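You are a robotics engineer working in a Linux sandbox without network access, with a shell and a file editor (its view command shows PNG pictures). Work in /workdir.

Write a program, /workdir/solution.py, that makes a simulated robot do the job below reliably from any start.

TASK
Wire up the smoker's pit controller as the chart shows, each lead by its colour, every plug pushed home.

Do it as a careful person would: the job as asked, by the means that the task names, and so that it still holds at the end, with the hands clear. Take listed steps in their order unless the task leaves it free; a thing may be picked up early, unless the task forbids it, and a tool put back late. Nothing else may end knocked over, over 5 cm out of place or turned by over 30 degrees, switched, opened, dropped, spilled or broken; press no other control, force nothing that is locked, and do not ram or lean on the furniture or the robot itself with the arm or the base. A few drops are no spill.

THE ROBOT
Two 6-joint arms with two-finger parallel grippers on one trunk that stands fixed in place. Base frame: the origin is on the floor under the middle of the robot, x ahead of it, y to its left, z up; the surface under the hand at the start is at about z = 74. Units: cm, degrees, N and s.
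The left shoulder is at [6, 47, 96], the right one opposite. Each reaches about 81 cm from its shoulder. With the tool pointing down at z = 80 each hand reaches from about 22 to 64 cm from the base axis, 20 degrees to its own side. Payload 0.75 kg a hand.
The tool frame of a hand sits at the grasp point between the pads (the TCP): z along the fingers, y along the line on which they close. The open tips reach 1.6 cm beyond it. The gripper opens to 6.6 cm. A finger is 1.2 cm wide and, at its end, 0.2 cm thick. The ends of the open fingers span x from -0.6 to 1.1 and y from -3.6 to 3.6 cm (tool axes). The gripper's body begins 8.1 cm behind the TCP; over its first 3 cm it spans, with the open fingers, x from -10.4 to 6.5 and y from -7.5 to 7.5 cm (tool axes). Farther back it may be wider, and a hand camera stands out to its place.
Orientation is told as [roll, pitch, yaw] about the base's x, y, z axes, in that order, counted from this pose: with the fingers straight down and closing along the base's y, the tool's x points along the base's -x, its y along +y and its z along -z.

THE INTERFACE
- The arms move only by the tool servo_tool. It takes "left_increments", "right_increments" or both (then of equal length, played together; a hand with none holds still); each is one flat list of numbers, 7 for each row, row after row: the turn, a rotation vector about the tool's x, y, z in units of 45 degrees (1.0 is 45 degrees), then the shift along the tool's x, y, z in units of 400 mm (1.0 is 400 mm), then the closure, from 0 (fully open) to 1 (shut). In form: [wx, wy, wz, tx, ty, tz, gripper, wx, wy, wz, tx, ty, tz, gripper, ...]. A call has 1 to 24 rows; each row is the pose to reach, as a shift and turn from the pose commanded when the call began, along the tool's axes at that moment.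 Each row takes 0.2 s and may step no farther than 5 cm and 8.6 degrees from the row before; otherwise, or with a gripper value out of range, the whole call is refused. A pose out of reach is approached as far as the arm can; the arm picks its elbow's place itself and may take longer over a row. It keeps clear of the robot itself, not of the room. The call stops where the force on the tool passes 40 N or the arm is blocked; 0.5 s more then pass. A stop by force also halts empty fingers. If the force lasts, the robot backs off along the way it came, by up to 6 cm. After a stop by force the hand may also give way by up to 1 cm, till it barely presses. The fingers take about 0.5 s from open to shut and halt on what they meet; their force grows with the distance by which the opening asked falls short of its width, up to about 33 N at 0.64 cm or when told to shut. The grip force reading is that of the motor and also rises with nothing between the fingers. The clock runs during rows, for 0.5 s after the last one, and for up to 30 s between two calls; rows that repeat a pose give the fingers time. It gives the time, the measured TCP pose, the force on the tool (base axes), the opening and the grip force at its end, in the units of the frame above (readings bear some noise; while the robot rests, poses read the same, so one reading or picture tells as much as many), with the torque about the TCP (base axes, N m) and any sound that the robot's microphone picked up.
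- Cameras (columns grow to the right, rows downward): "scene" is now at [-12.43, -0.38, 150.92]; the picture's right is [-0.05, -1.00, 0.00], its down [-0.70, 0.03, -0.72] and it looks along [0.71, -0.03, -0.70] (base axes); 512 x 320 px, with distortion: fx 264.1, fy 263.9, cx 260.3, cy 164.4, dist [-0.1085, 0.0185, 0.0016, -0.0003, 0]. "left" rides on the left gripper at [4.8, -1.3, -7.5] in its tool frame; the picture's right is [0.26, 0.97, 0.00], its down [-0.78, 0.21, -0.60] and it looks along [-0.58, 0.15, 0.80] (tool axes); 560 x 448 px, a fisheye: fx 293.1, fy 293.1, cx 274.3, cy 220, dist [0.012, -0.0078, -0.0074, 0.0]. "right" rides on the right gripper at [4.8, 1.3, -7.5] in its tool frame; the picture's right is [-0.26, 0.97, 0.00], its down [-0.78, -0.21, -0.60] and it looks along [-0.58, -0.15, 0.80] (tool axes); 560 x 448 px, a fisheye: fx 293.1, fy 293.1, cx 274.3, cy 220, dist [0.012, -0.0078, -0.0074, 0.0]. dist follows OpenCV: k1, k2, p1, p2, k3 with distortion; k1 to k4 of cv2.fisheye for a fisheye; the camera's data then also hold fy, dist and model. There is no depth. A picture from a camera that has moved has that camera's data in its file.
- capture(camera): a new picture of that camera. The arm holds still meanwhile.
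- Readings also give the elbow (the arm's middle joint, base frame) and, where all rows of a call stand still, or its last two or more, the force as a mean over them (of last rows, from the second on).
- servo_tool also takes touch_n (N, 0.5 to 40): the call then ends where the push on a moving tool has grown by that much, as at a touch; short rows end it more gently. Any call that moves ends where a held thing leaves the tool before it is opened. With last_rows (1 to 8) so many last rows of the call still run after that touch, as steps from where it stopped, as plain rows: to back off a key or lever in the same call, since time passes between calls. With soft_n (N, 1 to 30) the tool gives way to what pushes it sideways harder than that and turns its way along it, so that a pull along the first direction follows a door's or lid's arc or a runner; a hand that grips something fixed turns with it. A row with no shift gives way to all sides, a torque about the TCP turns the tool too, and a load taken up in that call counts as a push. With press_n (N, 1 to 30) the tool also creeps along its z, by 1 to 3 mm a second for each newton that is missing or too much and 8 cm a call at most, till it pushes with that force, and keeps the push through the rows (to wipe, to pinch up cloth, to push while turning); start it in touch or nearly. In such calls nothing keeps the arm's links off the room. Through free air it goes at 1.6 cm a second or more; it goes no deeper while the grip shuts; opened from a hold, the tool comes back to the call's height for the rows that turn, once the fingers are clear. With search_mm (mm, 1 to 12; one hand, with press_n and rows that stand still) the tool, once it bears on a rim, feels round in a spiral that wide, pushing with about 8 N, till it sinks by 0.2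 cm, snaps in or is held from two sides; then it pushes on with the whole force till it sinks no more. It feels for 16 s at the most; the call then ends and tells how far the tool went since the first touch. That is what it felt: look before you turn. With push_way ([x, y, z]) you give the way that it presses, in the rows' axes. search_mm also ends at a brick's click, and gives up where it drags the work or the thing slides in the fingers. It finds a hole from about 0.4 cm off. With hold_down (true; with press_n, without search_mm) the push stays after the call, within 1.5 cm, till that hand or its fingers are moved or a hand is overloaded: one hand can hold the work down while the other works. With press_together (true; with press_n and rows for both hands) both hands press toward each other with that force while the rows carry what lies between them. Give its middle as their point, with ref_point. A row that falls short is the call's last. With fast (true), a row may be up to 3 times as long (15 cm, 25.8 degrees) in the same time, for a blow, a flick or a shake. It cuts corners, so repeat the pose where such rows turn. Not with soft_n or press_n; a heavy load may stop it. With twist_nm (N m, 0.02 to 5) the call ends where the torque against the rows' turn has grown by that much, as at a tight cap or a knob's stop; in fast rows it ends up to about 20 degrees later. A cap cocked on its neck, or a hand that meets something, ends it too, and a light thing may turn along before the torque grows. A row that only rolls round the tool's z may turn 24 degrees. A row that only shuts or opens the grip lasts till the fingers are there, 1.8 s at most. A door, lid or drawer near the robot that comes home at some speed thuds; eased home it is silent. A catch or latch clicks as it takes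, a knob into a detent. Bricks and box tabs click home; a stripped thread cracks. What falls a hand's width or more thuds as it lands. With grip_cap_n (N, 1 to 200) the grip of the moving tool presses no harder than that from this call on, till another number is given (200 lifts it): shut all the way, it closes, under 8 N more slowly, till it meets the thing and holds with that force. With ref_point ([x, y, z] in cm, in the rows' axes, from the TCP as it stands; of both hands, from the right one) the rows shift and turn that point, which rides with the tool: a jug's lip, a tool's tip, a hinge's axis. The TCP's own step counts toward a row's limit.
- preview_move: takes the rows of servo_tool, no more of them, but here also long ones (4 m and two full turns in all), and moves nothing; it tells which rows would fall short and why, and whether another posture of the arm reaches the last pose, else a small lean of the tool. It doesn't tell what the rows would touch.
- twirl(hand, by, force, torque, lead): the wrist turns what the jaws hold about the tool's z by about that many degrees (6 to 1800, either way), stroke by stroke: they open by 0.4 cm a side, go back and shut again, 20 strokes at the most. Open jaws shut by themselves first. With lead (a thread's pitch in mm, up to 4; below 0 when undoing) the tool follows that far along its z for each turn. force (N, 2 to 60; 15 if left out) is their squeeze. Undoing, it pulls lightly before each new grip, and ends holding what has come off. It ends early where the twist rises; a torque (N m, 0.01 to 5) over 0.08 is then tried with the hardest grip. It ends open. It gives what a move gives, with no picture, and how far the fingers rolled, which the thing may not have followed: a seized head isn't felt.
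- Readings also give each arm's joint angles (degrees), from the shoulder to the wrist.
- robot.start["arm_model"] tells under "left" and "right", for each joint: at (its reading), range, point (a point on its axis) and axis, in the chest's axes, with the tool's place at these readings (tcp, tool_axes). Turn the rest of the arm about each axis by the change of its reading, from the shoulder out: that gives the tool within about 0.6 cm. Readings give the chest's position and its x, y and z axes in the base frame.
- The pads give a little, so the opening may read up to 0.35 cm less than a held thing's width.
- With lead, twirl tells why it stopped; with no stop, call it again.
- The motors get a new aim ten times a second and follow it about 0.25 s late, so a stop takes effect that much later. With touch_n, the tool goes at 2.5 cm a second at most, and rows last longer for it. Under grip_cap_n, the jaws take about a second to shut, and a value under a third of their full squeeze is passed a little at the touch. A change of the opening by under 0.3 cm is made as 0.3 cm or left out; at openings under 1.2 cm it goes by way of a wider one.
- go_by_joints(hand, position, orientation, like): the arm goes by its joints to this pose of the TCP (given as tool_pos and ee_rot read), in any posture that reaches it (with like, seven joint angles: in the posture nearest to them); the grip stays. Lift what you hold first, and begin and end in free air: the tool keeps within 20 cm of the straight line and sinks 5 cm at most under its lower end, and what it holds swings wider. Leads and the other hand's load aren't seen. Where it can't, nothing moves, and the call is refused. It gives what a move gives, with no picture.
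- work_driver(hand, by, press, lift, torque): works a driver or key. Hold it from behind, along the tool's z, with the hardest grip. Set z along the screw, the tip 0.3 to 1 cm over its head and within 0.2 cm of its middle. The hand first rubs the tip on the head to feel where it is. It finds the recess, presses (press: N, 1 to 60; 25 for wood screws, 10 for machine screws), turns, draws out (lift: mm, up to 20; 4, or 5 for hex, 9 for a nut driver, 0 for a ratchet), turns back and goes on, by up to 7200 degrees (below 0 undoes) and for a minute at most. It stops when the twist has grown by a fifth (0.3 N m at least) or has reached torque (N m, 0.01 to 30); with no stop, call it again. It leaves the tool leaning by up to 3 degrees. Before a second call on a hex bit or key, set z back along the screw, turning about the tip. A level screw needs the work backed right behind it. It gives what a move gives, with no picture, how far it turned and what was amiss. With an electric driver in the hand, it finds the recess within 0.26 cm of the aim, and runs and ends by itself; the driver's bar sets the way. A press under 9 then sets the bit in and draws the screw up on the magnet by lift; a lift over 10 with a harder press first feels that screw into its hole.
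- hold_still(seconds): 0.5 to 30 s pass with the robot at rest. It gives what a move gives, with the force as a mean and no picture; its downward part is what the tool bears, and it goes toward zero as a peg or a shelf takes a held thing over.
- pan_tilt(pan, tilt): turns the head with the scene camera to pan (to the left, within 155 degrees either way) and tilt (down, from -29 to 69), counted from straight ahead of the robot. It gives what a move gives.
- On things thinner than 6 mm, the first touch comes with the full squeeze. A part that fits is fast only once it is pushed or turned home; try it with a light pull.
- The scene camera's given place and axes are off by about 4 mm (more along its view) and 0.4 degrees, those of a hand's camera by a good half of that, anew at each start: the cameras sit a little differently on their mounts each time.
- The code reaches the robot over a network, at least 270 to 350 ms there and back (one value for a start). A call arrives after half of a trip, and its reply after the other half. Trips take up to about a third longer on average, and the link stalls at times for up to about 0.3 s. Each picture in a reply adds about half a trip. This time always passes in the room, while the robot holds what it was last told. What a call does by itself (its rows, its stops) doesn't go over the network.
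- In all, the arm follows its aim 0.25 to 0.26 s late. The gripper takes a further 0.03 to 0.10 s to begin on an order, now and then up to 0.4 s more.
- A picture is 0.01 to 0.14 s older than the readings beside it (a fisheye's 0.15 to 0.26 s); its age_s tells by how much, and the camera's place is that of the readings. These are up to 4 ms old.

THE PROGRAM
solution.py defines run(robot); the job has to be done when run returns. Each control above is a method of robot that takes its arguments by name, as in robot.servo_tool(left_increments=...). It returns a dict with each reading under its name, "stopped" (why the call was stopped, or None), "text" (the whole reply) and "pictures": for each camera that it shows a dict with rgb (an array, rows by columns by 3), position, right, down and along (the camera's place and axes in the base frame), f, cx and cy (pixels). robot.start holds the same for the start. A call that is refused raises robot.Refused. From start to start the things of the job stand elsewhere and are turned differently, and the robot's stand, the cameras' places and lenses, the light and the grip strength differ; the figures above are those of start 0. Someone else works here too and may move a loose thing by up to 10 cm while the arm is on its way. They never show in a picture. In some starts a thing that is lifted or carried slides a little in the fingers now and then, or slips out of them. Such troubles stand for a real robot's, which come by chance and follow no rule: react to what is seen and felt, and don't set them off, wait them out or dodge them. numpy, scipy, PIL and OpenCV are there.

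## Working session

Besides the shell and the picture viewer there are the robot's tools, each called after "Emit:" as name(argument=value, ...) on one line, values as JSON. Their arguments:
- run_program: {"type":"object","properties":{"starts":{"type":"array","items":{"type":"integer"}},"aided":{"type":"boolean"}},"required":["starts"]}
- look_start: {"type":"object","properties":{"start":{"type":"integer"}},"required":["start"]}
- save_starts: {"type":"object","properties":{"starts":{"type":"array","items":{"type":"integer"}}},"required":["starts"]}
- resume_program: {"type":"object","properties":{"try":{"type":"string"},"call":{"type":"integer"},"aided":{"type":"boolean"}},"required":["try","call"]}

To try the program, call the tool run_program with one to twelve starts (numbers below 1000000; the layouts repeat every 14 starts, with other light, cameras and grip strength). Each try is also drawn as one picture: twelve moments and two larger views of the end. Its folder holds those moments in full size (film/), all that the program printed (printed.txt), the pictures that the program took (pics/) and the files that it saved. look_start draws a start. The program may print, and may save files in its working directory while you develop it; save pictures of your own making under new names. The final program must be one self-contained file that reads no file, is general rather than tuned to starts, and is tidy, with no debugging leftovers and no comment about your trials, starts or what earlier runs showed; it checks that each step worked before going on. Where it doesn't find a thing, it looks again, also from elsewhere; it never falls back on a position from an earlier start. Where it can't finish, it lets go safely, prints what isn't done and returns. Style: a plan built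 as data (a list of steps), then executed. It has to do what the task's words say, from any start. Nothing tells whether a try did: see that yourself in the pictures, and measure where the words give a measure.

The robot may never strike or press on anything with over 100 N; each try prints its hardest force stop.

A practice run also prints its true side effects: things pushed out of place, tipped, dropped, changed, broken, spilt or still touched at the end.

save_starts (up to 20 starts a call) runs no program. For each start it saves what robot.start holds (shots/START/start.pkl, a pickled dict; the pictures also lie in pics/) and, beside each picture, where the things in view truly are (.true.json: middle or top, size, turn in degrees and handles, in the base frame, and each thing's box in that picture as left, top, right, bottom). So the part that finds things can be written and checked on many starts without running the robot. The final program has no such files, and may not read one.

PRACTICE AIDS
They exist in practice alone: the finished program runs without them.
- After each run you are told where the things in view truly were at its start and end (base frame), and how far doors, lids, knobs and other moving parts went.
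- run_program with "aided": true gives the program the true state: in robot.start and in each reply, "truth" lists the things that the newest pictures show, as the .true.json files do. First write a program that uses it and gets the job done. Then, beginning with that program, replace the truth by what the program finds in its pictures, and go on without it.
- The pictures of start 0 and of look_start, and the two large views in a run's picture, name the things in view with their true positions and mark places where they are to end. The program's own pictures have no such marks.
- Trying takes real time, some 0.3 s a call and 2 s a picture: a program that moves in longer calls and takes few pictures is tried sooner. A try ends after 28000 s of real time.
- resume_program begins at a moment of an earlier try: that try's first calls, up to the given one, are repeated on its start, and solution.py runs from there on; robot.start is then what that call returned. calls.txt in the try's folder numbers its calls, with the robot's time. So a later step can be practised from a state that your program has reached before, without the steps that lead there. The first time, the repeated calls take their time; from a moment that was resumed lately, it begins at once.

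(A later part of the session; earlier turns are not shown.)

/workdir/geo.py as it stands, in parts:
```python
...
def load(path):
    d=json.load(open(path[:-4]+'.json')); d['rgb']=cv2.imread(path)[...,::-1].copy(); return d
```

```bash
cd /workdir && cat src/40_hand.py src/50_scene.py
```

```text
# ---------------------------------------------------------------- the arms

JOINTS = [0, 1, 3, 4, 5, 6]
FULL_OPENING = 6.6


class Chain:
    """The kinematics of one arm, in the base frame."""

    def __init__(self, start, name):
        model = start["arm_model"][name]
        chest = pose(start["chest position"], squared_up(np.array(start["chest axes"], float).T))
        self.rest = np.array(model["at"])[JOINTS]
        self.limits = np.array(model["range"])[JOINTS]
        self.points = carry(chest, model["point"])[JOINTS]
        self.axes = unit(np.array(model["axis"])[JOINTS] @ chest[:3, :3].T)
        self.tool = chest @ pose(model["tcp"], squared_up(np.array(model["tool_axes"]).T))
        self.shoulder = self.points[1]
        self.wrist = carry(inverse(self.tool), self.points[4])
        self.lengths = np.linalg.norm(self.points[[2, 4]] - self.points[[1, 2]], axis=1)
        self.zero = self.rest[:3] - self.arm_angles(self.points[4])

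    def links(self, joints):
        moved = [np.eye(4)]
        for axis, point, turn in zip(self.axes, self.points, joints - self.rest):
            spin = rotation(axis * turn)
            moved.append(moved[-1] @ pose(point - spin @ point, spin))
        return moved

    def forward(self, joints):
        return self.links(joints)[-1] @ self.tool

    def jacobian(self, joints):
        links = self.links(joints)
        tool = links[-1] @ self.tool
        axes = np.array([link[:3, :3] @ axis for link, axis in zip(links, self.axes)])
        points = np.array([carry(link, point) for link, point in zip(links, self.points)])
        return tool, np.vstack([np.radians(np.cross(axes, tool[:3, 3] - points)).T, axes.T])

    def solve(self, goal, joints):
        joints = np.array(joints, float)
        for _ in range(30):
            tool, jacobian = self.jacobian(joints)
            error = np.r_[goal[:3, 3] - tool[:3, 3], rotation_vector(goal[:3, :3] @ tool[:3, :3].T)]
            if np.abs(error).max() < 1e-3:
                break
            step = np.linalg.solve(jacobian.T @ jacobian + 1e-4 * np.eye(6), jacobian.T @ error)
            joints += step * min(1, 15 / np.abs(step).max())
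        return joints

    def arm_angles(self, wrist):
        """The arm's bearing to the right, the upper arm's lean and the elbow's bend, for a place of the wrist."""
        way, (upper, lower) = wrist - self.shoulder, self.lengths
        span = min(np.linalg.norm(way), upper + lower - 1e-6)
        lean = np.arctan2(np.hypot(*way[:2]), way[2]) - np.arccos((span ** 2 + upper ** 2 - lower ** 2) / (2 * span * upper))
        bend = np.arccos((span ** 2 - upper ** 2 - lower ** 2) / (2 * upper * lower))
        return np.degrees([-np.arctan2(way[1], way[0]), lean, bend])

    def posture(self, tool):
        """The joint angles for a tool pose, with the wrist bent the usual way."""
        arm = self.arm_angles(carry(tool, self.wrist))
        frame = angles(pitch=arm[1] + arm[2] - 90, yaw=-arm[0])
        (xz, yz, zz), (xx, xy) = tool[:3, 2] @ frame, frame[:, 0] @ tool[:3, :2]
        return np.r_[arm + self.zero, np.degrees([np.arctan2(-yz, -zz), np.arccos(xz), np.arctan2(xy, -xx)])]

    def stretch(self, tool):
        """How far the wrist is from the shoulder."""
        return np.linalg.norm(carry(tool, self.wrist) - self.shoulder)


class Hand:
    """An arm with its gripper and camera. All poses that it takes and gives are true poses in the board frame.

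    Every picture of the board refines `state`: the board's place and yaw, and the offsets of the joint readings.
    """

    def __init__(self, robot, name):
        self.robot, self.name, self.side = robot, name, 1 if name == "left" else -1
        self.chain = Chain(robot.start, name)
        self.joints, self.slack, self.closure = self.chain.rest, np.zeros(6), 0.0
        self.read(robot.start)
        self.given_mount = inverse(self.reading) @ View(robot.start["pictures"][name]).given
        self.mount = self.given_mount
        self.state = np.r_[54.0, 0.0, SOCKET_HEIGHT, 0.0, np.zeros(6)]
        self.doubt = np.diag(np.square([0.7, 0.7, 0.3, 1.0, 1.5, 1.5, 1.5, 3.0, 3.0, 3.0]))
        self.seen_at = self.joints

    def read(self, reply):
        self.reply = reply
        self.reading = pose(reply[self.name + "_tool_pos"], tool_axes(*reply[self.name + "_ee_rot"]))
        self.joints = self.chain.solve(self.reading, np.array(reply[self.name + "_joint angles"])[JOINTS])
        self.opening = reply[self.name + "_opening"]
        self.force = np.array(reply[self.name + "_force"], float)

    @staticmethod
    def board_of(state):
        return pose(state[:3], angles(yaw=state[3]))

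    def tool_of(self, state):
        return inverse(self.board_of(state)) @ self.chain.forward(self.joints + state[4:])

    @property
    def tool(self):
        return self.tool_of(self.state)

    @property
    def camera(self):
        return self.tool @ self.mount

    def joints_for(self, tool, near):
        return self.chain.solve(self.board_of(self.state) @ tool, near + self.state[4:]) - self.state[4:]

    def stretch(self, tool):
        return self.chain.stretch(self.board_of(self.state) @ tool)

    # moving

    def play(self):
        """Half the band within which friction holds each joint against a changing command."""
        return np.array([0.15, 0.018 * self.chain.stretch(self.reading), 0.38, 0.12, 0.22, 0.1])

    def command(self):
        """The joint angles that the arm is being told, as far as they can be known."""
        return self.joints + self.slack - [0, 0.4 * self.play()[1], 0, 0, 0, 0]

    def send(self, poses, closures, **options):
        """Plays commanded poses (base frame) as one call."""
        origin = self.chain.forward(self.command())
        rows = [np.r_[step[3:] / 45, step[:3] / 40, closure]
                for step, closure in zip((difference(origin, p) for p in poses), closures)]
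        self.closure = closures[-1]
        self.read(self.robot.servo_tool(**{self.name + "_increments": np.ravel(rows).tolist()}, **options))
        return self.reply

    def follow(self, tools, settle=1, **options):
        """Goes through tool poses, one a row, leading each joint by its play in the way that it turns."""
        while len(tools):
            part, tools = tools[:20], tools[20:]
            before, play, sag = self.joints, self.play(), self.command() - self.joints - self.slack
            joints, slack, poses = before, self.slack, []
            for tool in part:
                following = self.joints_for(tool, joints)
                share = np.clip(np.abs(following - joints) / 0.06 - 0.3, 0, 1)
                slack = slack + share * (np.sign(following - joints) * play - slack)
                joints = following
                poses.append(self.chain.forward(joints + slack + sag))
            poses += poses[-1:] * (0 if len(tools) else settle)
            reply = self.send(poses, [self.closure] * len(poses), **options)
            self.slack = np.clip(slack + joints - self.joints, -play, play)
            moved_on = ((self.joints - before) * np.sign(slack) > 0.2) & (np.abs(slack) > 0.9 * play)
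            self.slack = np.where(moved_on, slack, self.slack)
            if reply["stopped"]:
                raise Trouble(f"the {self.name} arm was stopped: {reply['stopped']}")

    def move(self, *goals, speed=2.5, settle=1, **options):
        """Goes on straight lines through the tool poses given, at `speed` cm a row."""
        tools, here = [], self.tool
        for goal in goals:
            turn = difference(here, goal)[3:]
            count = int(max(np.linalg.norm(goal[:3, 3] - here[:3, 3]) / speed, np.linalg.norm(turn) / 5)) + 1
            shares = np.arange(1, count + 1) / count
            if goal is goals[-1] and count > 1:
                shares = np.r_[shares[:-1], 1 - 0.4 / count, 1 - 0.1 / count, 1]
            tools += [pose(here[:3, 3] + share * (goal[:3, 3] - here[:3, 3]), here[:3, :3] @ rotation(share * turn))
                      for share in shares]
            here = goal
        self.follow(tools, settle, **options)

    def settle_at(self, goal, point=(0.3, 0, 1.2), within=0.07, tries=4):
        """Corrects until a point of the tool lies where the pose `goal` puts it."""
        for _ in range(tries):
            if np.linalg.norm(carry(self.tool, point) - carry(goal, point)) < within:
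                break
            self.move(goal)

    def set_fingers(self, opening, rows=4):
        here = self.chain.forward(self.command())
        return self.send([here] * rows, [1 - opening / FULL_OPENING] * rows)

    # looking

    def picture(self):
        view = View(self.robot.capture(camera=self.name)["pictures"][self.name])
        self.reading = view.given @ inverse(self.given_mount)
        self.joints = self.chain.solve(self.reading, self.joints)
        view.hidden = finger_mask(view, self.mount, self.opening, (1, -1), 2)
        return view

    def fit_board(self, view, channels, reaches, start=None):
        return Fit(view, channels, lambda seen: BOARD_OUTLINE,
                   lambda change: inverse(self.tool_of(self.state + change) @ self.mount), self.doubt, reaches, start)

    def guesses(self, view, channels):
        """Changes of the state for which the plates of the board come to lie on white patches."""
        camera = self.camera
        size = view.focal[0] * PLATE / np.linalg.norm(SOCKETS - camera[:3, 3], axis=1).min()
        white = cv2.GaussianBlur(channels[0], (0, 0), 0.5 * size) - cv2.GaussianBlur(channels[0], (0, 0), 1.3 * size)
        plates = carry(inverse(camera), SOCKETS)
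        turns = np.mgrid[-13:13.1:0.65, -13:13.1:0.65, -14:14.1:2].reshape(3, -1).T
        uv = view.pixels(plates @ Rotation.from_rotvec(turns, degrees=True).as_matrix())
        scores = (ndimage.map_coordinates(white, [uv[..., 1], uv[..., 0]], order=1) * view.shows(uv)).sum(1)
        slopes = np.column_stack([difference(camera, self.tool_of(self.state + 0.01 * e) @ self.mount) / 0.01
                                  for e in np.eye(10)])
        gain = self.doubt @ slopes.T @ np.linalg.inv(slopes @ self.doubt @ slopes.T + 0.01 * np.eye(6))
        for _ in range(8):
            best = turns[np.argmax(scores)]
            scores[(np.abs(turns - best) < [2, 2, 5]).all(1)] = -np.inf
            yield gain @ np.r_[0, 0, 0, best]

    def look(self, view=None, search=False):
        """Takes a picture and refines the state by it. `view.located` tells whether the board was made out."""
        view = view or self.picture()
        drift = min(0.25, 0.04 + 0.02 * np.abs(self.joints - self.seen_at).max())
        self.doubt = self.doubt + np.diag(np.square([0.01, 0.01, 0.01, 0.01] + [0.5 * drift] * 3 + [drift] * 3))
        self.seen_at = self.joints
        channels = board_channels(view)
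        if search:
            fit = max((self.fit_board(view, channels, (14, 9, 6, 4, 2), start) for start in self.guesses(view, channels)),
                      key=lambda fit: np.sum(fit.matched[:, 9] < 2) + 0.3 * len(fit.matched))
        else:
            fit = self.fit_board(view, channels, (7, 4, 2))
        view.board_fit = fit
        view.located = len(fit.matched) >= 25 and fit.share > (0.55 if search else 0.3)
        if view.located:
            self.state, self.doubt = self.state + fit.values, fit.covariance
        return view

    def find_mount(self):
        """Finds from the edges of the open fingers how the camera sits on the gripper."""
        view = self.picture()
        view.hidden[:] = 0
        warmth = view.rgb[..., 0] - 0.55 * view.rgb[..., 2]
        channels = (warmth / np.median(warmth[40:130, 150:410]) / 0.3)[None]
        rows = finger_outline(self.opening)
        fits = [Fit(view, channels, lambda seen: rows, lambda six: inverse(self.given_mount) @ motion(six),
                    np.diag(np.square([0.2, 0.2, 0.2, 0.15, 0.15, 0.15])), (12, 8, 5, 3, 2), [x, y, 0, 0, 0, 0])
                for x, y in ((0, 0), (0.3, 0), (-0.3, 0), (0, 0.25), (0, -0.25))]
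        fit = max(fits, key=lambda fit: fit.share)
        if fit.share > 0.6:
            self.mount = inverse(motion(fit.values)) @ self.given_mount
        return fit.share > 0.6


# ---------------------------------------------------------------- the head camera

def find_board(view):
    """The board's x, y and yaw in the base frame, by its row of white plates, or None."""
    step = 0.2
    xs, ys = np.arange(40, 68, step), np.arange(-56, 56, step)
    white = np.log(top_view(view, view.rgb.min(-1), xs, ys, SOCKET_HEIGHT)[0] + 40)
    white = cv2.GaussianBlur(white, (0, 0), 0.6 / step) - cv2.GaussianBlur(white, (0, 0), 1.6 / step)
    best = (0.0, None)
    for yaw in np.arange(-10, 10.1, 0.5):
        layers = np.array([np.roll(white, tuple(-np.round(socket[:2] / step).astype(int)), (0, 1))
                           for socket in SOCKETS @ angles(yaw=yaw).T])
        score = np.minimum(layers, 0.15).mean(0) * (np.abs(ys) < 20)
        row, column = np.unravel_index(np.argmax(score), score.shape)
        if score[row, column] > best[0]:
            best = (score[row, column], np.array([xs[row], ys[column], SOCKET_HEIGHT, yaw]))
    return best[1] if best[0] > 0.05 else None
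```

```bash
cd /workdir && cat dev_hooks.py exp_lib.py exp2.py exp4.py dev.py show.py; cat exp3.py; ls runs
```

```text
# ---- development hooks
import pickle, time as _time
np.set_printoptions(suppress=True, precision=2, linewidth=200)
DEV=dict(log=[],calls=[],truth={},n=0)
_f=open('dbg.txt','w')
def dbg(*a):
    print(*a,file=_f,flush=True)
class Spy:
    def __init__(s,r): s._r=r; s.calls=0; s.t=0
    def __getattr__(s,k):
        v=getattr(s._r,k)
        if k in('start','Refused'): return v
        def f(**kw):
            o=v(**kw); s.calls+=1; DEV['n']=s.calls
            if 'time' in o: s.t=o['time']; DEV['calls'].append((s.calls,k,kw,{a:b for a,b in o.items() if a not in('pictures','truth','arm_model')}))
            if 'truth' in o: DEV['truth']=o['truth']
            if k=='capture': DEV['pic']=o['pictures'][kw['camera']]
            extra=[l for l in o['text'].split('\n') if not l.startswith(('time:','left_','right_','chest','head pan','taken','left joints','right joints','stops so far'))]
            if extra: dbg('   #%d'%s.calls,extra)
            return o
        return f
def tool_str(T):
    from scipy.spatial.transform import Rotation as Rot
    return '%s %s'%(T[:3,3].round(2),Rot.from_matrix(T[:3,:3]@np.diag([-1.,1,-1])).as_euler('xyz',degrees=True).round(1))
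def plug_str(T):
    from scipy.spatial.transform import Rotation as Rot
    return '%s %s'%(T[:3,3].round(2),Rot.from_matrix(T[:3,:3]).as_euler('xyz',degrees=True).round(1))
def true_plugs(colour):
    T=DEV['truth']; T=T['things'] if isinstance(T,dict) else T
    return [t for t in T if t['name']==colour+' plug']
def snap(hand,tag,**kw):
    DEV['log'].append(dict(n=DEV['n'],tag=tag,pic=DEV['pic'],truth=DEV['truth'],hand=hand.name,mount=hand.mount,tool=hand.tool,opening=hand.opening,state=hand.state,doubt=hand.doubt,joints=hand.joints,**kw))
_look=Hand.look
def look(self,*a,**k):
    t0=self.tool; v=_look(self,*a,**k); f=v.board_fit
    dbg('  #%d look %s n=%d/%d plates=%d surprise=%.1f %s jump %s'%(DEV['n'],self.name,len(f.matched),f.expected,np.sum(f.matched[:,9]<2),f.surprise,'' if v.located else 'LOST',difference(t0,self.tool)))
    snap(self,'look'); return v
Hand.look=look
def dump(): pickle.dump(DEV['log'],open('log.pkl','wb')); pickle.dump(DEV['calls'],open('calls.pkl','wb'))

GRIP_PITCH=30
def grip_pose(pitch=GRIP_PITCH,clear=0.12):
    axes=tool_axes(pitch=-pitch); heel=axes@FINGER_HEEL
    return pose(np.array([-0.35,0,-BODY_HEIGHT/2+clear])-heel,axes)
def setup(robot,names=('left','right')):
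    H={n:Hand(robot,n) for n in ('left','right')}
    for h in H.values():
        h.move(inverse(h.board_of(h.state))@pose([30,46*h.side,96],tool_axes()))
    robot.pan_tilt(pan=0,tilt=50)
    b=find_board(View(robot.capture(camera='scene')['pictures']['scene'])); dbg('board',b)
    for n in names:
        h=H[n]; h.state[:4]=b
        h.move(inverse(h.board_of(h.state))@pose([32,36*h.side,90],tool_axes(pitch=25)))
        dbg('mount',h.find_mount(),h.mount[:3,3]-h.given_mount[:3,3])
        for k,(y,yaw,p) in enumerate(((26,0,25),(16,-15,20),(10,10,30))):
            h.move(pose([-13,y*h.side,6],tool_axes(pitch=-p,yaw=yaw*h.side)),settle=2); h.look(search=k==0); dbg(h.state)
        h.move(inverse(h.board_of(h.state))@pose([30,46*h.side,96],tool_axes()))
    return H
def pick(h,colour,near):
    t=min(true_plugs(colour),key=lambda t:np.linalg.norm(np.array(t['centre'][:2])-near))
    P=inverse(h.board_of(h.state))@pose(t['centre'],angles(yaw=t['yaw']+90));P[2,3]=TABLE+.65
    G=grip_pose();h.closure=1-3.0/6.6
    for up,reach in ((5,(14,9,5,3,2)),(2.2,(6,4,2))):
        h.move(pose([0,0,up])@P@G,settle=2); v=h.look()
        s,f=fit_plug(v,colour,inverse(h.camera)@P,[.5,.5,.05,1,1,6],reach); P=h.camera@s
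        dbg('plug',plug_str(P),f.values,len(f.matched),f.expected,'true',t['centre'],t['yaw']+90,'mine',carry(h.board_of(h.state),P[:3,3]))
        P=pose([*P[:2,3],TABLE+.65],angles(yaw=heading(P)))
    h.move(pose([0,0,.5])@P@G,speed=.8);dbg('err',difference(pose([0,0,.5])@P@G,h.tool),h.force)
    h.move(P@G,speed=.3);dbg('err',difference(P@G,h.tool),h.force)
    h.settle_at(P@G);dbg('err',difference(P@G,h.tool),h.force)
    h.look();dbg('err',difference(P@G,h.tool),h.force)
    o=h.set_fingers(0,5);dbg('open',h.opening,o[h.name+'_grip_force'],'err',difference(P@G,h.tool))
    held=inverse(h.tool)@P; h.look()
    h.move(pose([0,0,5])@h.tool,settle=2)
    return held
def inhand(h,colour,held,v):
    near=finger_mask(v,h.mount,h.opening,(-h.side,),1)
    s,f=fit_plug(v,colour,inverse(h.mount)@held,[.2,.1,.15,1.5,4,1.5],(6,4,2),near)
    snap(h,'held',held=h.mount@s,colour=colour)
    dbg('inhand',f.values,len(f.matched),f.expected,'sd',np.sqrt(np.diag(f.covariance)),'open',h.opening)
    P=h.board_of(h.state)@h.tool@h.mount@s
    dbg('   mine',plug_str(P),'true',[(t['centre'],t['yaw']+90,t['tilt']) for t in true_plugs(colour) if np.linalg.norm(t['centre']-P[:3,3])<3])
    return h.mount@s
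def approach(h,colour,held,name,roll=0,last=0.15,off=(0,0)):
    y=SOCKET_Y[name];nose=BODY_LENGTH/2+PIN_LENGTH[colour]
    def goal(gap): return pose([-nose-gap,y+off[0],off[1]],angles(roll=roll))@inverse(held)
    h.move(pose([0,0,1])@goal(4.5),goal(3),speed=2,settle=2);v=h.look();held=inhand(h,colour,held,v)
    h.move(goal(2),speed=.5,settle=2);v=h.look();held=inhand(h,colour,held,v)
    tip=lambda:carry(h.tool@held,[nose,0,0])-[0,y,0]
    for gap in (1.4,1.0,.7,.4,last):
        h.follow([goal(gap)],2);dbg('tip',gap,tip(),difference(goal(gap),h.tool)[3:],h.force,h.slack/h.play())
    return held,tip,goal
def leave(h,colour,held,tip):
    v=h.look();hh=inhand(h,colour,held,v);dbg('before opening',tip(),h.force)
    h.set_fingers(2.6);dbg('opened',tip(),h.force);h.look()
    h.move(h.tool@pose([0,0,-5]));h.look()
    dbg('TRUE',[(t['centre'],t['yaw']+90,t['tilt']) for t in true_plugs(colour)])
def press(h,tip,**kw):
    way=h.tool[0,:3]
    o=h.send([h.chain.forward(h.command())]*kw.pop('rows',4),[1]*24,push_way=way.tolist(),**kw)
    dbg('pressed',kw,tip(),h.force,h.opening,'t',o['time'])
def run(robot):
    robot=Spy(robot)
    try:
        H=setup(robot,('left',));h=H['left']
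        for colour,near,name,how in (('red',[42.2,14.4],'controller POWER',0),('red',[42,3],'battery OUT',1),('yellow',[45,25],'hub PIT',2)):
            dbg('=====',colour,name)
            h.move(pose([-15,SOCKET_Y[name],8],tool_axes(pitch=-25)));h.look()
            dbg('TRUE',[(t['centre'],t['yaw']+90,t['tilt']) for t in true_plugs(colour)])
            if colour=='red' and how==1:
                h.move(pose([-15,5,10],tool_axes(pitch=-25)));h.look()
                near=min(true_plugs(colour),key=lambda t:t['centre'][2])['centre'][:2]
            held=pick(h,colour,near); held=inhand(h,colour,held,h.look())
            held,tip,goal=approach(h,colour,held,name)
            if how==0:
                press(h,tip,press_n=20,search_mm=4)
            if how==1:
                for gap in np.arange(-.1,-1.2,-.25):
                    h.follow([goal(gap)],2);dbg('tip',gap,tip(),h.force)
                for k in range(6):
                    here=h.chain.forward(h.command());h.send([pose([.3,0,0])@here]*3,[1,1,1])
                    dbg('push tip',tip(),h.force,h.opening)
                    if h.force[0]<-30:break
            if how==2:
                for n in (6,12,18,24): press(h,tip,press_n=n,rows=12)
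            leave(h,colour,held,tip)
    finally: dump()
def shot(robot,tag):
    robot.capture(camera='scene'); DEV['log'].append(dict(tag='scene',pic=DEV['pic'],truth=DEV['truth']))
    T=DEV['truth']; T=T['things'] if isinstance(T,dict) else T
    dbg(tag,[(t['name'][:3],t['centre'],t['yaw']+90,t['tilt']) for t in T if 'plug' in t['name'] and t['name'][:3] in('red','blu')])
def run(robot):
    robot=Spy(robot)
    try:
        H=setup(robot,('left',));h=H['left'];colour='red'
        robot.pan_tilt(pan=0,tilt=45)
        h.move(pose([-15,10,8],tool_axes(pitch=-25)));h.look()
        held=pick(h,colour,[42.2,14.4])
        P=h.tool@held;p=P[:3,3]
        for k,(z,pitch) in enumerate(((8,0),(15,-10),(22,-20),(29,-30),(36,-40),(43,-45))):
            h.move(pose([-14,p[1],z],angles(pitch=pitch,yaw=-10))@inverse(held),speed=1.5);shot(robot,'up%d'%z);dbg(h.force)
        for x,y,z,pitch in ((-8,12,43,-45),(-8,12,36,-40),(-13,14,28,-30),(-20,18,20,-20),(-22,26,12,-10),(-14,30,5,0),(-6,30.7,0,0)):
            h.move(pose([x,y,z],angles(pitch=pitch))@inverse(held),speed=1.5);shot(robot,'down%d'%z)
        h.move(pose([-10,30.7,TABLE+.7])@inverse(held),speed=1);h.set_fingers(3);h.move(pose([0,0,6])@h.tool)
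        h.move(inverse(h.board_of(h.state))@pose([30,46*h.side,96],tool_axes()));shot(robot,'end')
    finally: dump()
import pickle,sys,glob,numpy as np
exec(''.join(open(f).read() for f in sorted(glob.glob('/workdir/src/[1-5]*.py'))))
np.set_printoptions(suppress=True,precision=2,linewidth=200)
from mont import mont
def L(run): return pickle.load(open(f'/workdir/runs/{run}/log.pkl','rb'))
def vw(e):
    v=View(e['pic']); v.hidden=finger_mask(v,e['mount'],e['opening'],(1,-1),2); v.camera=e['tool']@e['mount']; return v
def things(e):
    T=e['truth']; return T['things'] if isinstance(T,dict) else T
def bgr(a): return np.clip(a,0,255).astype(np.uint8)[...,::-1].copy()
from dev import *
def chan_img(v):
    C=v.colours;o=np.zeros(v.rgb.shape,np.float32)
    for c,col in dict(red=(255,0,0),yellow=(255,255,0),green=(0,255,0),blue=(0,80,255),black=(255,255,255)).items(): o+=C[c][...,None]*np.array(col,np.float32)
    return bgr(o*(1-.7*(v.hidden>0))[...,None])
def draw(v,im,c,P,col=(255,0,255)):
    uv=v.pixels(carry(inverse(v.camera)@P,[[0,0,0],[3,0,0]])).round().astype(int);cv2.arrowedLine(im,tuple(uv[0]),tuple(uv[1]),col,1,tipLength=.3)
    return tuple(uv[0])
def run(robot):
    robot=Spy(robot)
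    try:
        H={n:Hand(robot,n) for n in ('left','right')}
        base=lambda h,p,**k:inverse(h.board_of(h.state))@pose(p,tool_axes(**k))
        for h in H.values(): h.move(base(h,[30,46*h.side,96]),speed=4)
        robot.pan_tilt(pan=0,tilt=50)
        b=find_board(View(robot.capture(camera='scene')['pictures']['scene'])); dbg('board',b)
        DEV['log'].append(dict(tag='scene',pic=DEV['pic'],truth=DEV['truth'],board=b))
        for h in H.values():
            h.state[:4]=b
            h.move(base(h,[32,36*h.side,90],pitch=25))
            dbg('mount',h.find_mount(),h.mount[:3,3]-h.given_mount[:3,3]);snap(h,'mount')
            for k,(y,yaw,p) in enumerate(((26,0,25),(16,-15,20),(10,10,30))):
                h.move(pose([-13,y*h.side,6],tool_axes(pitch=-p,yaw=yaw*h.side)),settle=2); h.look(search=k==0); dbg(h.state)
            for y in (12.5,37.5):
                h.move(base(h,[33,y*h.side,98]),speed=4,settle=2); h.look(); DEV['log'][-1]['tag']='survey'
            h.move(base(h,[30,46*h.side,96]),speed=4)
    finally: dump()
002_start1
003_start0
004_start0
005_start1
005_start2
005_start6
005_start7
005_start8
006_start3
007_start0
008_start0
009_start14
009_start15
009_start16
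009_start17
009_start18
009_start19
009_start20
009_start21
009_start22
009_start23
009_start24
009_start25
010_start0
```

View /workdir/start0/pics/000_scene.png

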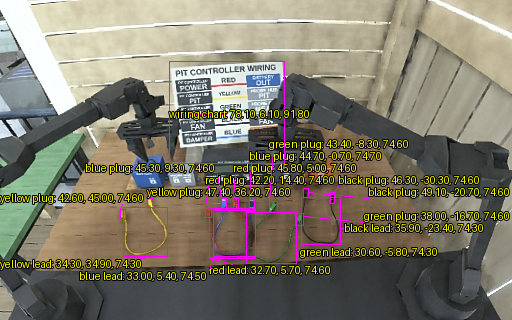

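```bash
cd /workdir && cat mont.py t2.py && python3 - <<'E'
import json,glob,numpy as np
for s in range(14):
    f=glob.glob(f'shots/{s}/pics/*scene*.true.json')[0]
    T=json.load(open(f)); T=T['things'] if isinstance(T,dict) else T
    if s==0: print([t['name'] for t in T]); print([t for t in T if 'plug' in t['name']][0])
    print(s,' | '.join(c[:3]+' '+' '.join('(%.0f,%.0f,%+.0f)'%(t['centre'][0],t['centre'][1],(t['yaw']+90+180)%360-180) for t in sorted([t for t in T if t['name']==c+' plug'],key=lambda t:-t['centre'][1])) for c in ('yellow','red','blue','green','black')))
E
ls runs/008_start0 runs/008_start0/film runs/008_start0/pics | head -80
```

```text
import sys,cv2,numpy as np
def mont(ims,cols,out,s=1.0):
    ims=[cv2.imread(i) if isinstance(i,str) else i for i in ims]
    if s!=1: ims=[cv2.resize(i,None,fx=s,fy=s,interpolation=cv2.INTER_CUBIC if s>1 else cv2.INTER_AREA) for i in ims]
    h=max(i.shape[0] for i in ims);w=max(i.shape[1] for i in ims)
    rows=(len(ims)+cols-1)//cols
    M=np.zeros((rows*h,cols*w,3),np.uint8)
    for k,i in enumerate(ims):
        if i.ndim==2: i=cv2.cvtColor(i,cv2.COLOR_GRAY2BGR)
        M[k//cols*h:k//cols*h+i.shape[0],k%cols*w:k%cols*w+i.shape[1]]=i
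    cv2.imwrite(out,M)
if __name__=='__main__':
    mont(sys.argv[4:],int(sys.argv[2]),sys.argv[1],float(sys.argv[3]))
from dev import *
import time
tp={c:[] for c in CHART};fp={c:[] for c in CHART};miss=[];t0=time.time();n=0
for s in range(14,26):
    l=[e for e in L(f'009_start{s}') if e['tag'] in('survey','look')]
    TT=[t for t in things(L(f'009_start{s}')[0]) if 'plug' in t['name']]
    for k,e in enumerate(l):
        if s==20 and e['hand']=='right':continue
        v=vw(e);B=Hand.board_of(e['state']);n+=1
        for c in CHART:
            T=[inverse(B)@pose(t['centre'],angles(yaw=t['yaw']+90)) for t in TT if t['name']==c+' plug']
            F=find_plugs(v,c)
            for sc,P in F:
                t=min(T,key=lambda t:distance(t,P))
                if np.linalg.norm((t-P)[:2,3])<2.2: tp[c].append((sc,wrapped(heading(P)-heading(t)),s,k))
                else: fp[c].append((round(float(sc),2),s,k,*P[:2,3].round(1).tolist()))
            for t in T:
                uv=v.pixels(carry(inverse(v.camera)@t,[[-3.5,0,0],[2.5,0,0],[0,1.5,0],[0,-1.5,0]]))
                eye=v.camera[:3,3]
                if v.shows(uv).all() and np.abs(t[:2,3]-eye[:2]).max()<1.2*(eye[2]-TABLE) and not any(np.linalg.norm((t-P)[:2,3])<2.2 for _,P in F): miss.append((s,k,c))
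print('time/pic',(time.time()-t0)/n)
for c in CHART:
    a=np.array(tp[c]);print(c,len(a),'score',np.percentile(a[:,0],[0,5,50,100]),'yawerr',np.percentile(abs(a[:,1]),[50,90,100]),'bad',a[abs(a[:,1])>20].tolist(),'FP',sorted(fp[c])[::-1][:5],len(fp[c]))
print('miss',miss)
['yellow lead', 'yellow plug', 'yellow plug', 'red lead', 'red plug', 'red plug', 'blue lead', 'blue plug', 'blue plug', 'green lead', 'green plug', 'green plug', 'black lead', 'black plug', 'black plug', 'wiring chart']
{'name': 'yellow plug', 'centre': [42.6, 45.0, 74.6], 'size': [1.3, 1.3, 5.1], 'yaw': -62.0, 'tilt': 90, 'foot_top_z': [74.0, 75.3], 'box': [120, 209, 125, 219]}
0 yel (43,45,+28) (47,36,+28) | red (42,14,+19) (46,5,+18) | blu (45,9,-1) (45,-1,-5) | gre (43,-8,-33) (38,-17,-33) | bla (49,-21,-17) (46,-30,-17)
1 yel (38,34,+3) (39,24,+3) | red (43,13,-3) (42,3,-3) | blu (46,-3,+10) (48,-13,+10) | gre (40,-16,+21) (43,-26,+21) | bla (44,-33,+9) (45,-43,+9)
2 yel (38,34,+31) (43,25,+31) | red (42,20,-4) (41,10,-2) | blu (38,3,+16) (40,-7,+16) | gre (39,-16,+8) (41,-26,+8) | bla (40,-34,+17) (43,-43,+17)
3 yel (37,36,+27) (42,27,+27) | red (45,12,-1) (45,2,-1) | blu (45,5,-4) (45,-5,+2) | gre (37,-2,+33) (43,-11,+35) | bla (41,-28,+18) (44,-38,+18)
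4 yel (44,38,-20) (40,28,-20) | red (43,23,+19) (46,13,+16) | blu (45,5,-10) (43,-4,-11) | gre (49,-8,+1) (49,-18,+1) | bla (40,-28,-9) (38,-38,-9)
5 yel (44,43,+9) (46,33,+9) | red (43,27,+20) (46,18,+19) | blu (47,12,+4) (49,2,+6) | gre (43,-4,+3) (43,-14,+0) | bla (41,-22,-30) (36,-31,-30)
6 yel (42,36,-11) (38,29,-14) | red (46,19,-20) (41,10,-27) | blu (44,1,+16) (47,-9,+16) | gre (34,-6,+36) (40,-14,+36) | bla (48,-36,+10) (49,-46,+10)
7 yel (45,43,+16) (47,33,+16) | red (38,10,-27) (33,1,-33) | blu (41,5,+11) (42,-5,+4) | gre (38,-9,-12) (37,-20,-11) | bla (42,-26,-25) (38,-35,-24)
8 yel (48,37,-28) (44,28,-28) | red (48,18,-6) (46,9,-8) | blu (46,1,-36) (40,-7,-36) | gre (46,-18,-21) (42,-27,-21) | bla (39,-31,-6) (38,-41,-6)
9 yel (45,39,-15) (43,29,-15) | red (43,12,-4) (43,1,+6) | blu (44,6,-16) (40,-4,-26) | gre (39,-12,+21) (41,-22,+22) | bla (48,-26,-6) (48,-36,-6)
10 yel (34,23,+27) (38,14,+27) | red (47,15,+11) (49,5,+11) | blu (48,2,+3) (49,-8,+3) | gre (47,-13,+0) (47,-23,+0) | bla (39,-24,+16) (42,-33,+16)
11 yel (34,35,+31) (39,26,+31) | red (46,18,+4) (47,8,+6) | blu (48,3,-20) (44,-6,-22) | gre (37,-8,+3) (38,-18,+3) | bla (37,-28,+5) (38,-38,+5)
12 yel (48,37,-11) (46,27,-11) | red (46,19,-13) (44,9,-13) | blu (48,-4,-20) (44,-14,-20) | gre (43,-8,+0) (43,-18,+0) | bla (40,-29,+26) (44,-38,+26)
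13 yel (39,39,+14) (42,29,+14) | red (40,13,+0) (39,3,+0) | blu (46,7,-1) (46,-3,-1) | gre (44,-13,+27) (49,-22,+28) | bla (48,-30,-36) (43,-38,-35)
runs/008_start0:
calls.pkl
calls.txt
dbg.txt
film
film.png
log.pkl
pics
printed.txt
solution.py

runs/008_start0/film:
00_0s.png
01_10s.png
02_33s.png
03_45s.png
04_62s.png
05_73s.png
06_93s.png
07_107s.png
08_126s.png
09_144s.png
10_173s.png
11_187s.png

runs/008_start0/pics:
000_left.json
000_left.png
000_right.json
000_right.png
000_scene.json
000_scene.png
005_scene.json
005_scene.png
007_left.json
007_left.png
010_left.json
010_left.png
012_left.json
012_left.png
015_left.json
015_left.png
019_left.json
019_left.png
021_left.json
021_left.png
024_left.json
024_left.png
029_left.json
029_left.png
031_left.json
031_left.png
034_left.json
034_left.png
036_left.json
036_left.png
039_left.json
039_left.png
048_left.json
048_left.png
050_left.json
050_left.png
053_left.json
053_left.png
055_left.json
055_left.png
058_left.json
058_left.png
060_left.json
060_left.png
063_left.json
063_left.png
071_left.json
071_left.png
074_left.json
074_left.png
076_left.json
076_left.png
079_left.json
079_left.png
```

```bash
cd /workdir && python3 mont.py v/m.png 3 0.8 runs/008_start0/pics/{019,021,024,031,034,039}_left.png && sed -n 1,140p runs/008_start0/dbg.txt | cut -c1-220
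```

```text
board [54.6  6.4 78.5 -1.5]
mount True [-0.08  0.06 -0.43]
  #8 look left n=65/74 plates=31 surprise=3.5  jump [-0.94  1.79  0.37  0.51 -0.28 -1.03]
[54.38  5.64 78.49 -0.6  -1.66 -0.12  0.23  0.8  -0.92 -0.29]
  #10 look left n=121/126 plates=85 surprise=4.6  jump [ 0.26  0.08 -0.3   1.06  0.73  0.49]
[54.41  5.23 78.57  0.29 -1.11 -0.62  0.22  2.69 -0.21 -1.06]
  #12 look left n=143/153 plates=102 surprise=2.2  jump [ 0.04 -0.13 -0.14  0.5  -0.27  0.08]
[54.49  5.13 78.49  0.43 -0.79 -0.44  0.09  2.25 -0.55 -0.34]
===== red controller POWER
  #15 look left n=120/133 plates=84 surprise=0.4  jump [-0.06  0.07 -0.04 -0.06 -0.04  0.03]
TRUE [([42.2, 14.4, 74.6], 19.0, 90), ([45.8, 5.0, 74.6], 18.0, 90)]
  #17 look left n=61/70 plates=39 surprise=0.8  jump [0.03 0.01 0.01 0.05 0.02 0.22]
plug [-11.93   9.55  -3.8 ] [-1.3 -0.2 18.3] [ 0.32  0.09  0.05 -1.29 -0.25 -0.27] 59 61 true [42.2, 14.4, 74.6] 19.0 mine [42.51 14.57 74.7 ]
  #19 look left n=40/46 plates=28 surprise=0.6  jump [-0.01  0.04 -0.04  0.03  0.01  0.07]
plug [-11.81   9.6   -3.86] [-1.   0.9 17.8] [ 0.13  0.01 -0.01 -1.01  0.94 -0.43] 61 67 true [42.2, 14.4, 74.6] 19.0 mine [42.64 14.61 74.64]
err [ 0.06  0.09  0.09 -0.07 -0.01 -0.25] [ 0.2 -2.9  4. ]
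err [-0.15 -0.12 -0.02  0.33 -0.22 -0.08] [-4.6  4.5  5. ]
err [ 0.01  0.03  0.05 -0.11  0.17  0.34] [-1.5  5.9  4.6]
  #23 look left n=33/45 plates=29 surprise=0.2  jump [-0.03  0.05 -0.04 -0.06 -0.04 -0.02]
err [-0.02  0.08  0.   -0.17  0.13  0.33] [-1.5  5.9  4.6]
open 1.19 33.2 err [ 0.08  0.    0.03 -0.18  0.26  0.34]
  #25 look left n=38/52 plates=33 surprise=0.4  jump [-0.02  0.07 -0.05 -0.03 -0.08  0.11]
  #27 look left n=66/76 plates=50 surprise=0.7  jump [-0.09  0.06 -0.06 -0.04 -0.17 -0.1 ]
inhand [ 0.05  0.02 -0.    1.2   1.57 -2.09] 33 45 sd [0.07 0.02 0.05 1.07 1.02 0.47] open 1.19
   mine [42.69 14.77 79.1 ] [ 1.6  1.4 16.4] true [([42.1, 14.6, 79.1], 17.0, 91)]
  #29 look left n=118/154 plates=75 surprise=0.6  jump [-0.03  0.06  0.03 -0.15 -0.04 -0.02]
inhand [-0.17  0.    0.11 -0.53  0.41  1.34] 38 46 sd [0.07 0.02 0.05 1.12 1.   0.43] open 1.19
   mine [49.07 13.44 78.96] [-1.   0.3  2.3] true [([48.6, 13.3, 78.9], 2.0, 93)]
  #31 look left n=118/150 plates=72 surprise=0.2  jump [-0.08  0.   -0.02 -0.09 -0.04  0.01]
inhand [-0.05 -0.    0.01 -1.19  0.74  0.35] 38 46 sd [0.06 0.02 0.05 0.99 0.89 0.44] open 1.19
   mine [50.2  13.41 78.56] [-1.5  0.9  0.6] true [([49.7, 13.3, 78.4], 0.0, 93)]
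tip 1.4 [-1.5   0.14 -0.12] [ 0.09 -0.15 -0.27] [-8.9  9.3  2.1] [-0.89  0.99 -1.   -1.    1.   -1.  ]
tip 1.0 [-1.16 -0.11  0.  ] [-0.22  0.03  0.17] [-9.5  9.1  3.3] [-1.    0.99 -1.    1.    1.   -1.  ]
tip 0.7 [-0.59  0.1  -0.04] [-0.12  0.32 -0.15] [-8.1  7.2  4.3] [-1.    0.99 -1.    1.   -1.   -1.  ]
tip 0.4 [-0.23 -0.01  0.08] [ 0.25 -0.29  0.08] [-7.2  6.3  3.3] [-0.05  1.   -1.   -1.   -1.    0.51]
tip 0.15 [-0.17  0.09  0.01] [-0.07  0.03 -0.41] [-9.8  8.9  2.8] [-0.53  1.   -1.    1.    1.   -1.  ]
   #37 ['the left tool went since the first touch: [0.73, -0.05, 0.03]', 'heard: snap', 'stopped in row 4 (left hand): the force on the tool passed its limit at 40 N (the readings are from after the stop); the commanded 
pressed {'press_n': 20, 'search_mm': 4} [ 0.81 -0.03 -0.18] [-0.8 -2.1  5.9] 1.18 t 67.9
  #38 look left n=146/174 plates=106 surprise=0.3  jump [-0.07  0.03 -0.02 -0.06  0.08  0.06]
inhand [-0.2  -0.02  0.08  0.82 -2.18 -0.34] 39 48 sd [0.09 0.02 0.06 0.88 1.28 0.42] open 1.18
   mine [52.9  13.45 78.58] [2.1 0.4 0.9] true [([52.6, 13.3, 78.4], 2.0, 93)]
before opening [ 0.86 -0.   -0.13] [-0.8 -2.1  5.9]
opened [ 0.91 -0.06 -0.15] [ 6.5 -5.4  1.1]
  #40 look left n=135/164 plates=96 surprise=5.9  jump [-0.05  0.01 -0.02 -0.05 -0.    0.08]
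  #42 look left n=225/258 plates=174 surprise=0.4  jump [-0.05  0.04 -0.1  -0.09  0.02 -0.01]
TRUE [([52.6, 13.4, 78.4], 1.0, 92), ([45.8, 4.8, 74.6], 24.0, 90)]
===== red battery OUT
  #44 look left n=106/119 plates=62 surprise=3.0  jump [ 0.03  0.13 -0.13 -0.22  0.07  0.05]
TRUE [([52.6, 13.4, 78.4], 1.0, 92), ([45.8, 4.8, 74.6], 24.0, 90)]
  #46 look left n=152/183 plates=92 surprise=1.3  jump [-0.02 -0.08 -0.14  0.22 -0.14  0.02]
  #48 look left n=78/96 plates=61 surprise=1.9  jump [ 0.12 -0.02 -0.01  0.15 -0.12 -0.04]
plug [-8.35 -0.11 -3.86] [-0.   0.3 23.6] [ 0.44 -0.1  -0.01 -0.02  0.25  0.04] 51 60 true [45.8, 4.8, 74.6] 24.0 mine [46.23  4.89 74.58]
  #50 look left n=73/90 plates=60 surprise=0.8  jump [-0.    0.03  0.03 -0.09 -0.12 -0.01]
plug [-8.38 -0.11 -3.85] [ 0.7 -0.1 24.6] [-0.03  0.01  0.    0.68 -0.14  0.97] 62 69 true [45.8, 4.8, 74.6] 24.0 mine [46.18  4.91 74.61]
err [-0.01 -0.16  0.17  0.17  0.03 -0.06] [-9.7 15.6  4.1]
err [ 0.01  0.18  0.08 -0.15 -0.57 -0.09] [  6.6 -11.6   6.7]
err [ 0.09 -0.15 -0.17  0.15  0.14 -0.23] [-10.2  15.9   3.6]
  #57 look left n=78/90 plates=67 surprise=1.9  jump [-0.05  0.04  0.   -0.03 -0.06  0.06]
err [ 0.04 -0.11 -0.17  0.12  0.08 -0.18] [-10.2  15.9   3.6]
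open 1.18 32.8 err [ 0.18 -0.19 -0.12  0.15  0.18 -0.3 ]
  #59 look left n=81/92 plates=75 surprise=1.3  jump [-0.07  0.05 -0.01 -0.07 -0.07  0.05]
  #61 look left n=81/93 plates=69 surprise=0.7  jump [-0.07  0.06 -0.09 -0.13  0.   -0.1 ]
inhand [ 0.27 -0.16 -0.14  0.    2.62 -0.97] 29 42 sd [0.08 0.02 0.06 1.17 1.08 0.5 ] open 1.18
   mine [46.47  5.24 78.89] [ 1.   2.4 24.4] true [([45.8, 5.0, 79.0], 26.0, 88)]
  #63 look left n=50/74 plates=35 surprise=3.5  jump [-0.08  0.28  0.   -0.55 -0.1  -0.16]
inhand [-0.17  0.02  0.04 -2.43 -2.25  2.28] 41 46 sd [0.07 0.02 0.05 1.02 1.07 0.47] open 1.18
   mine [49.15 35.44 78.86] [-3.5 -2.5  2.9] true [([48.8, 35.1, 78.8], 1.0, 95)]
  #65 look left n=54/78 plates=35 surprise=0.1  jump [-0.06  0.04 -0.05 -0.1  -0.07  0.01]
inhand [ 0.12  0.03 -0.08 -0.97 -1.5   0.4 ] 44 48 sd [0.07 0.02 0.05 1.05 1.06 0.46] open 1.18
   mine [50.4  35.86 79.03] [-1.2 -2.1  0.8] true [([49.9, 35.5, 79.0], -1.0, 93)]
tip 1.4 [-1.36 -0.06 -0.16] [-0.03  0.21 -0.16] [-9.8  5.6  2.5] [ 0.56  0.97 -1.    1.    1.   -1.  ]
tip 1.0 [-1.05 -0.09 -0.1 ] [ 0.07 -0.02  0.18] [-9.5  3.5  4.4] [-1.    0.99 -1.    1.    1.   -1.  ]
tip 0.7 [-0.74 -0.04  0.03] [-0.02 -0.12  0.17] [-9.4  3.7  1.9] [-1.    0.99 -1.    1.    1.   -1.  ]
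tip 0.4 [-0.4   0.07  0.07] [-0.25  0.1  -0.07] [-9.2  2.4  2.5] [-1.    0.99 -1.    1.    1.   -1.  ]
tip 0.15 [-0.12 -0.04 -0.08] [ 0.4  -0.01  0.  ] [-8.3  1.8  3.4] [-1.  1. -1.  1. -1. -1.]
tip -0.1 [ 0.02  0.13 -0.05] [-9.1  3.9  3.7]
tip -0.35 [ 0.2   0.08 -0.1 ] [-9.6  3.9  4.5]
tip -0.6 [ 0.41  0.08 -0.11] [-16.5   6.1   4.7]
tip -0.8499999999999999 [ 0.6   0.08 -0.14] [-24.1   6.3  10.7]
   #75 ['heard: snap']
tip -1.0999999999999999 [ 1.    0.05 -0.15] [-24.8   7.3   9.1]
push tip [ 1.06  0.02 -0.23] [-35.    9.1  13.8] 1.19
  #77 look left n=54/77 plates=33 surprise=1.3  jump [-0.05  0.11 -0.1  -0.1  -0.01  0.06]
inhand [-0.08 -0.03  0.02  0.09 -0.51 -1.19] 33 47 sd [0.09 0.02 0.07 1.19 1.2  0.45] open 1.19
   mine [53.06 35.87 78.48] [-0.   0.1 -0.4] true [([52.6, 35.5, 78.5], -1.0, 91)]
before opening [ 1.07  0.13 -0.11] [-35.    9.1  13.8]
opened [ 1.93 -0.32  0.35] [-10.8   4.3   5.3]
  #79 look left n=56/82 plates=38 surprise=2.4  jump [-0.06  0.01  0.02  0.08  0.04  0.05]
  #81 look left n=81/102 plates=56 surprise=0.7  jump [-0.09  0.04 -0.05 -0.05  0.03  0.12]
TRUE [([52.6, 13.4, 78.4], 1.0, 92), ([52.6, 35.5, 78.5], 0.0, 90)]
===== yellow hub PIT
  #83 look left n=101/111 plates=61 surprise=4.1  jump [-0.02 -0.06 -0.08  0.31 -0.06  0.09]
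TRUE [([42.6, 45.0, 74.6], 28.0, 90), ([47.4, 36.2, 74.6], 28.0, 90)]
  #85 look left n=34/49 plates=20 surprise=0.6  jump [ 0.01  0.13 -0.02 -0.2   0.07  0.15]
plug [-6.95 31.31 -3.83] [-0.8 -0.2 27.8] [ 0.01  0.17  0.02 -0.81 -0.21  0.25] 41 60 true [47.4, 36.2, 74.6] 28.0 mine [47.34 36.35 74.63]
  #87 look left n=13/27 plates=5 surprise=0.4 LOST jump [-0.06  0.04 -0.04 -0.03  0.03  0.05]
plug [-6.88 31.47 -3.86] [ 0.1 -0.  27.9] [ 0.13  0.11 -0.01  0.11 -0.02  0.11] 57 70 true [47.4, 36.2, 74.6] 28.0 mine [47.4  36.51 74.6 ]
err [ 0.02 -0.09  0.03 -0.08  0.04  0.01] [-8.2  1.6  5.8]
err [-0.08 -0.13 -0.02  0.05 -0.16 -0.08] [-3.8  0.7  4.7]
err [-0.02 -0.01 -0.02 -0.01  0.04 -0.17] [ 7.9 -2.8 -3.2]
  #94 look left n=9/18 plates=1 surprise=0.4 LOST jump [-0.06  0.08 -0.02 -0.02  0.02  0.06]
err [-0.07  0.06 -0.04 -0.02  0.06 -0.11] [ 7.9 -2.8 -3.2]
open 1.19 33.0 err [ 0.08  0.14 -0.06 -0.41 -0.06 -0.34]
  #96 look left n=8/17 plates=4 surprise=0.6 LOST jump [-0.06  0.08 -0.04 -0.05  0.05  0.07]
  #98 look left n=25/41 plates=19 surprise=0.4  jump [-0.04  0.1  -0.07 -0.03 -0.12  0.16]
inhand [-0.23  0.18  0.22 -1.44  1.6  -0.66] 18 46 sd [0.1  0.03 0.08 1.23 1.28 1.38] open 1.19
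   mine [46.8  36.72 79.3 ] [-0.6  2.2 27.4] true [([46.9, 36.5, 79.2], 29.0, 91)]
  #100 look left n=59/87 plates=25 surprise=2.9  jump [-0.04 -0.06  0.07  0.03  0.08 -0.3 ]
inhand [-0.05 -0.01  0.01  0.25 -0.44  2.32] 19 48 sd [0.1  0.02 0.07 1.23 1.25 0.42] open 1.19
   mine [48.73 27.04 78.99] [-0.4 -1.2  3.3] true [([48.7, 26.8, 79.0], 3.0, 94)]
  #102 look left n=55/85 plates=26 surprise=0.6  jump [-0.06  0.02 -0.03 -0.19 -0.01 -0.01]
inhand [ 0.05 -0.   -0.01 -0.07 -1.51 -0.18] 19 48 sd [0.1  0.02 0.07 1.22 1.28 0.43] open 1.19
   mine [49.86 26.96 78.48] [ 0.1 -1.3  0.6] true [([49.7, 26.7, 78.5], 0.0, 93)]
tip 1.4 [-1.45  0.03 -0.12] [-0.04  0.34  0.08] [-9.1  5.2  2.9] [-1.    0.98 -1.    1.    1.   -1.  ]
tip 1.0 [-1.04  0.06 -0.07] [-0.02  0.14  0.07] [-9.   6.   3.3] [-1.    0.99 -1.   -0.46  1.   -1.  ]
tip 0.7 [-0.78 -0.01 -0.05] [ 0.08 -0.06  0.06] [-9.6  5.8  3.2] [-1.  1. -1.  1.  1. -1.]
tip 0.4 [-0.35  0.04 -0.01] [-0.05 -0.14 -0.38] [-8.8  5.5  3. ] [-1.    0.99 -1.    1.    1.   -1.  ]
tip 0.15 [-0.16 -0.03 -0.03] [-0.09  0.11  0.25] [-10.8   5.5   3.6] [-1.    0.99 -1.    1.    1.   -1.  ]
pressed {'press_n': 6} [ 0.83 -0.02 -0.09] [-16.4   8.5   6.8] 1.18 t 173.0
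pressed {'press_n': 12} [ 1.01 -0.03 -0.15] [-23.9   9.7  10.8] 1.18 t 176.4
pressed {'press_n': 18} [ 1.06 -0.02 -0.28] [-26.9   9.2  13.3] 1.18 t 179.6
   #111 ['stopped in row 3 (left hand): the force on the tool passed its limit at 40 N (the readings are from after the stop); the commanded pose is now the measured one']
pressed {'press_n': 24} [ 1.06 -0.   -0.31] [-3.1  1.2  4.7] 1.18 t 180.9
  #112 look left n=46/83 plates=20 surprise=0.4  jump [-0.07  0.06 -0.02  0.02  0.04  0.06]
inhand [-0.15 -0.03  0.09  0.25 -2.18 -0.59] 27 52 sd [0.07 0.02 0.06 1.3  1.19 0.65] open 1.18
   mine [52.51 26.92 78.34] [ 1.  -0.6  0.5] true [([52.4, 26.7, 78.4], 0.0, 94)]
before opening [ 1.12  0.06 -0.25] [-3.1  1.2  4.7]
opened [ 1.17 -0.1  -0.27] [-0.3 -1.3  0. ]
  #114 look left n=52/91 plates=28 surprise=0.5  jump [-0.07  0.04 -0.03 -0.01  0.02  0.07]
  #116 look left n=106/151 plates=72 surprise=0.8  jump [-0.11  0.08 -0.09  0.02 -0.09  0.03]
TRUE [([42.7, 45.0, 74.6], 28.0, 90), ([52.4, 26.7, 78.5], 0.0, 90)]
```

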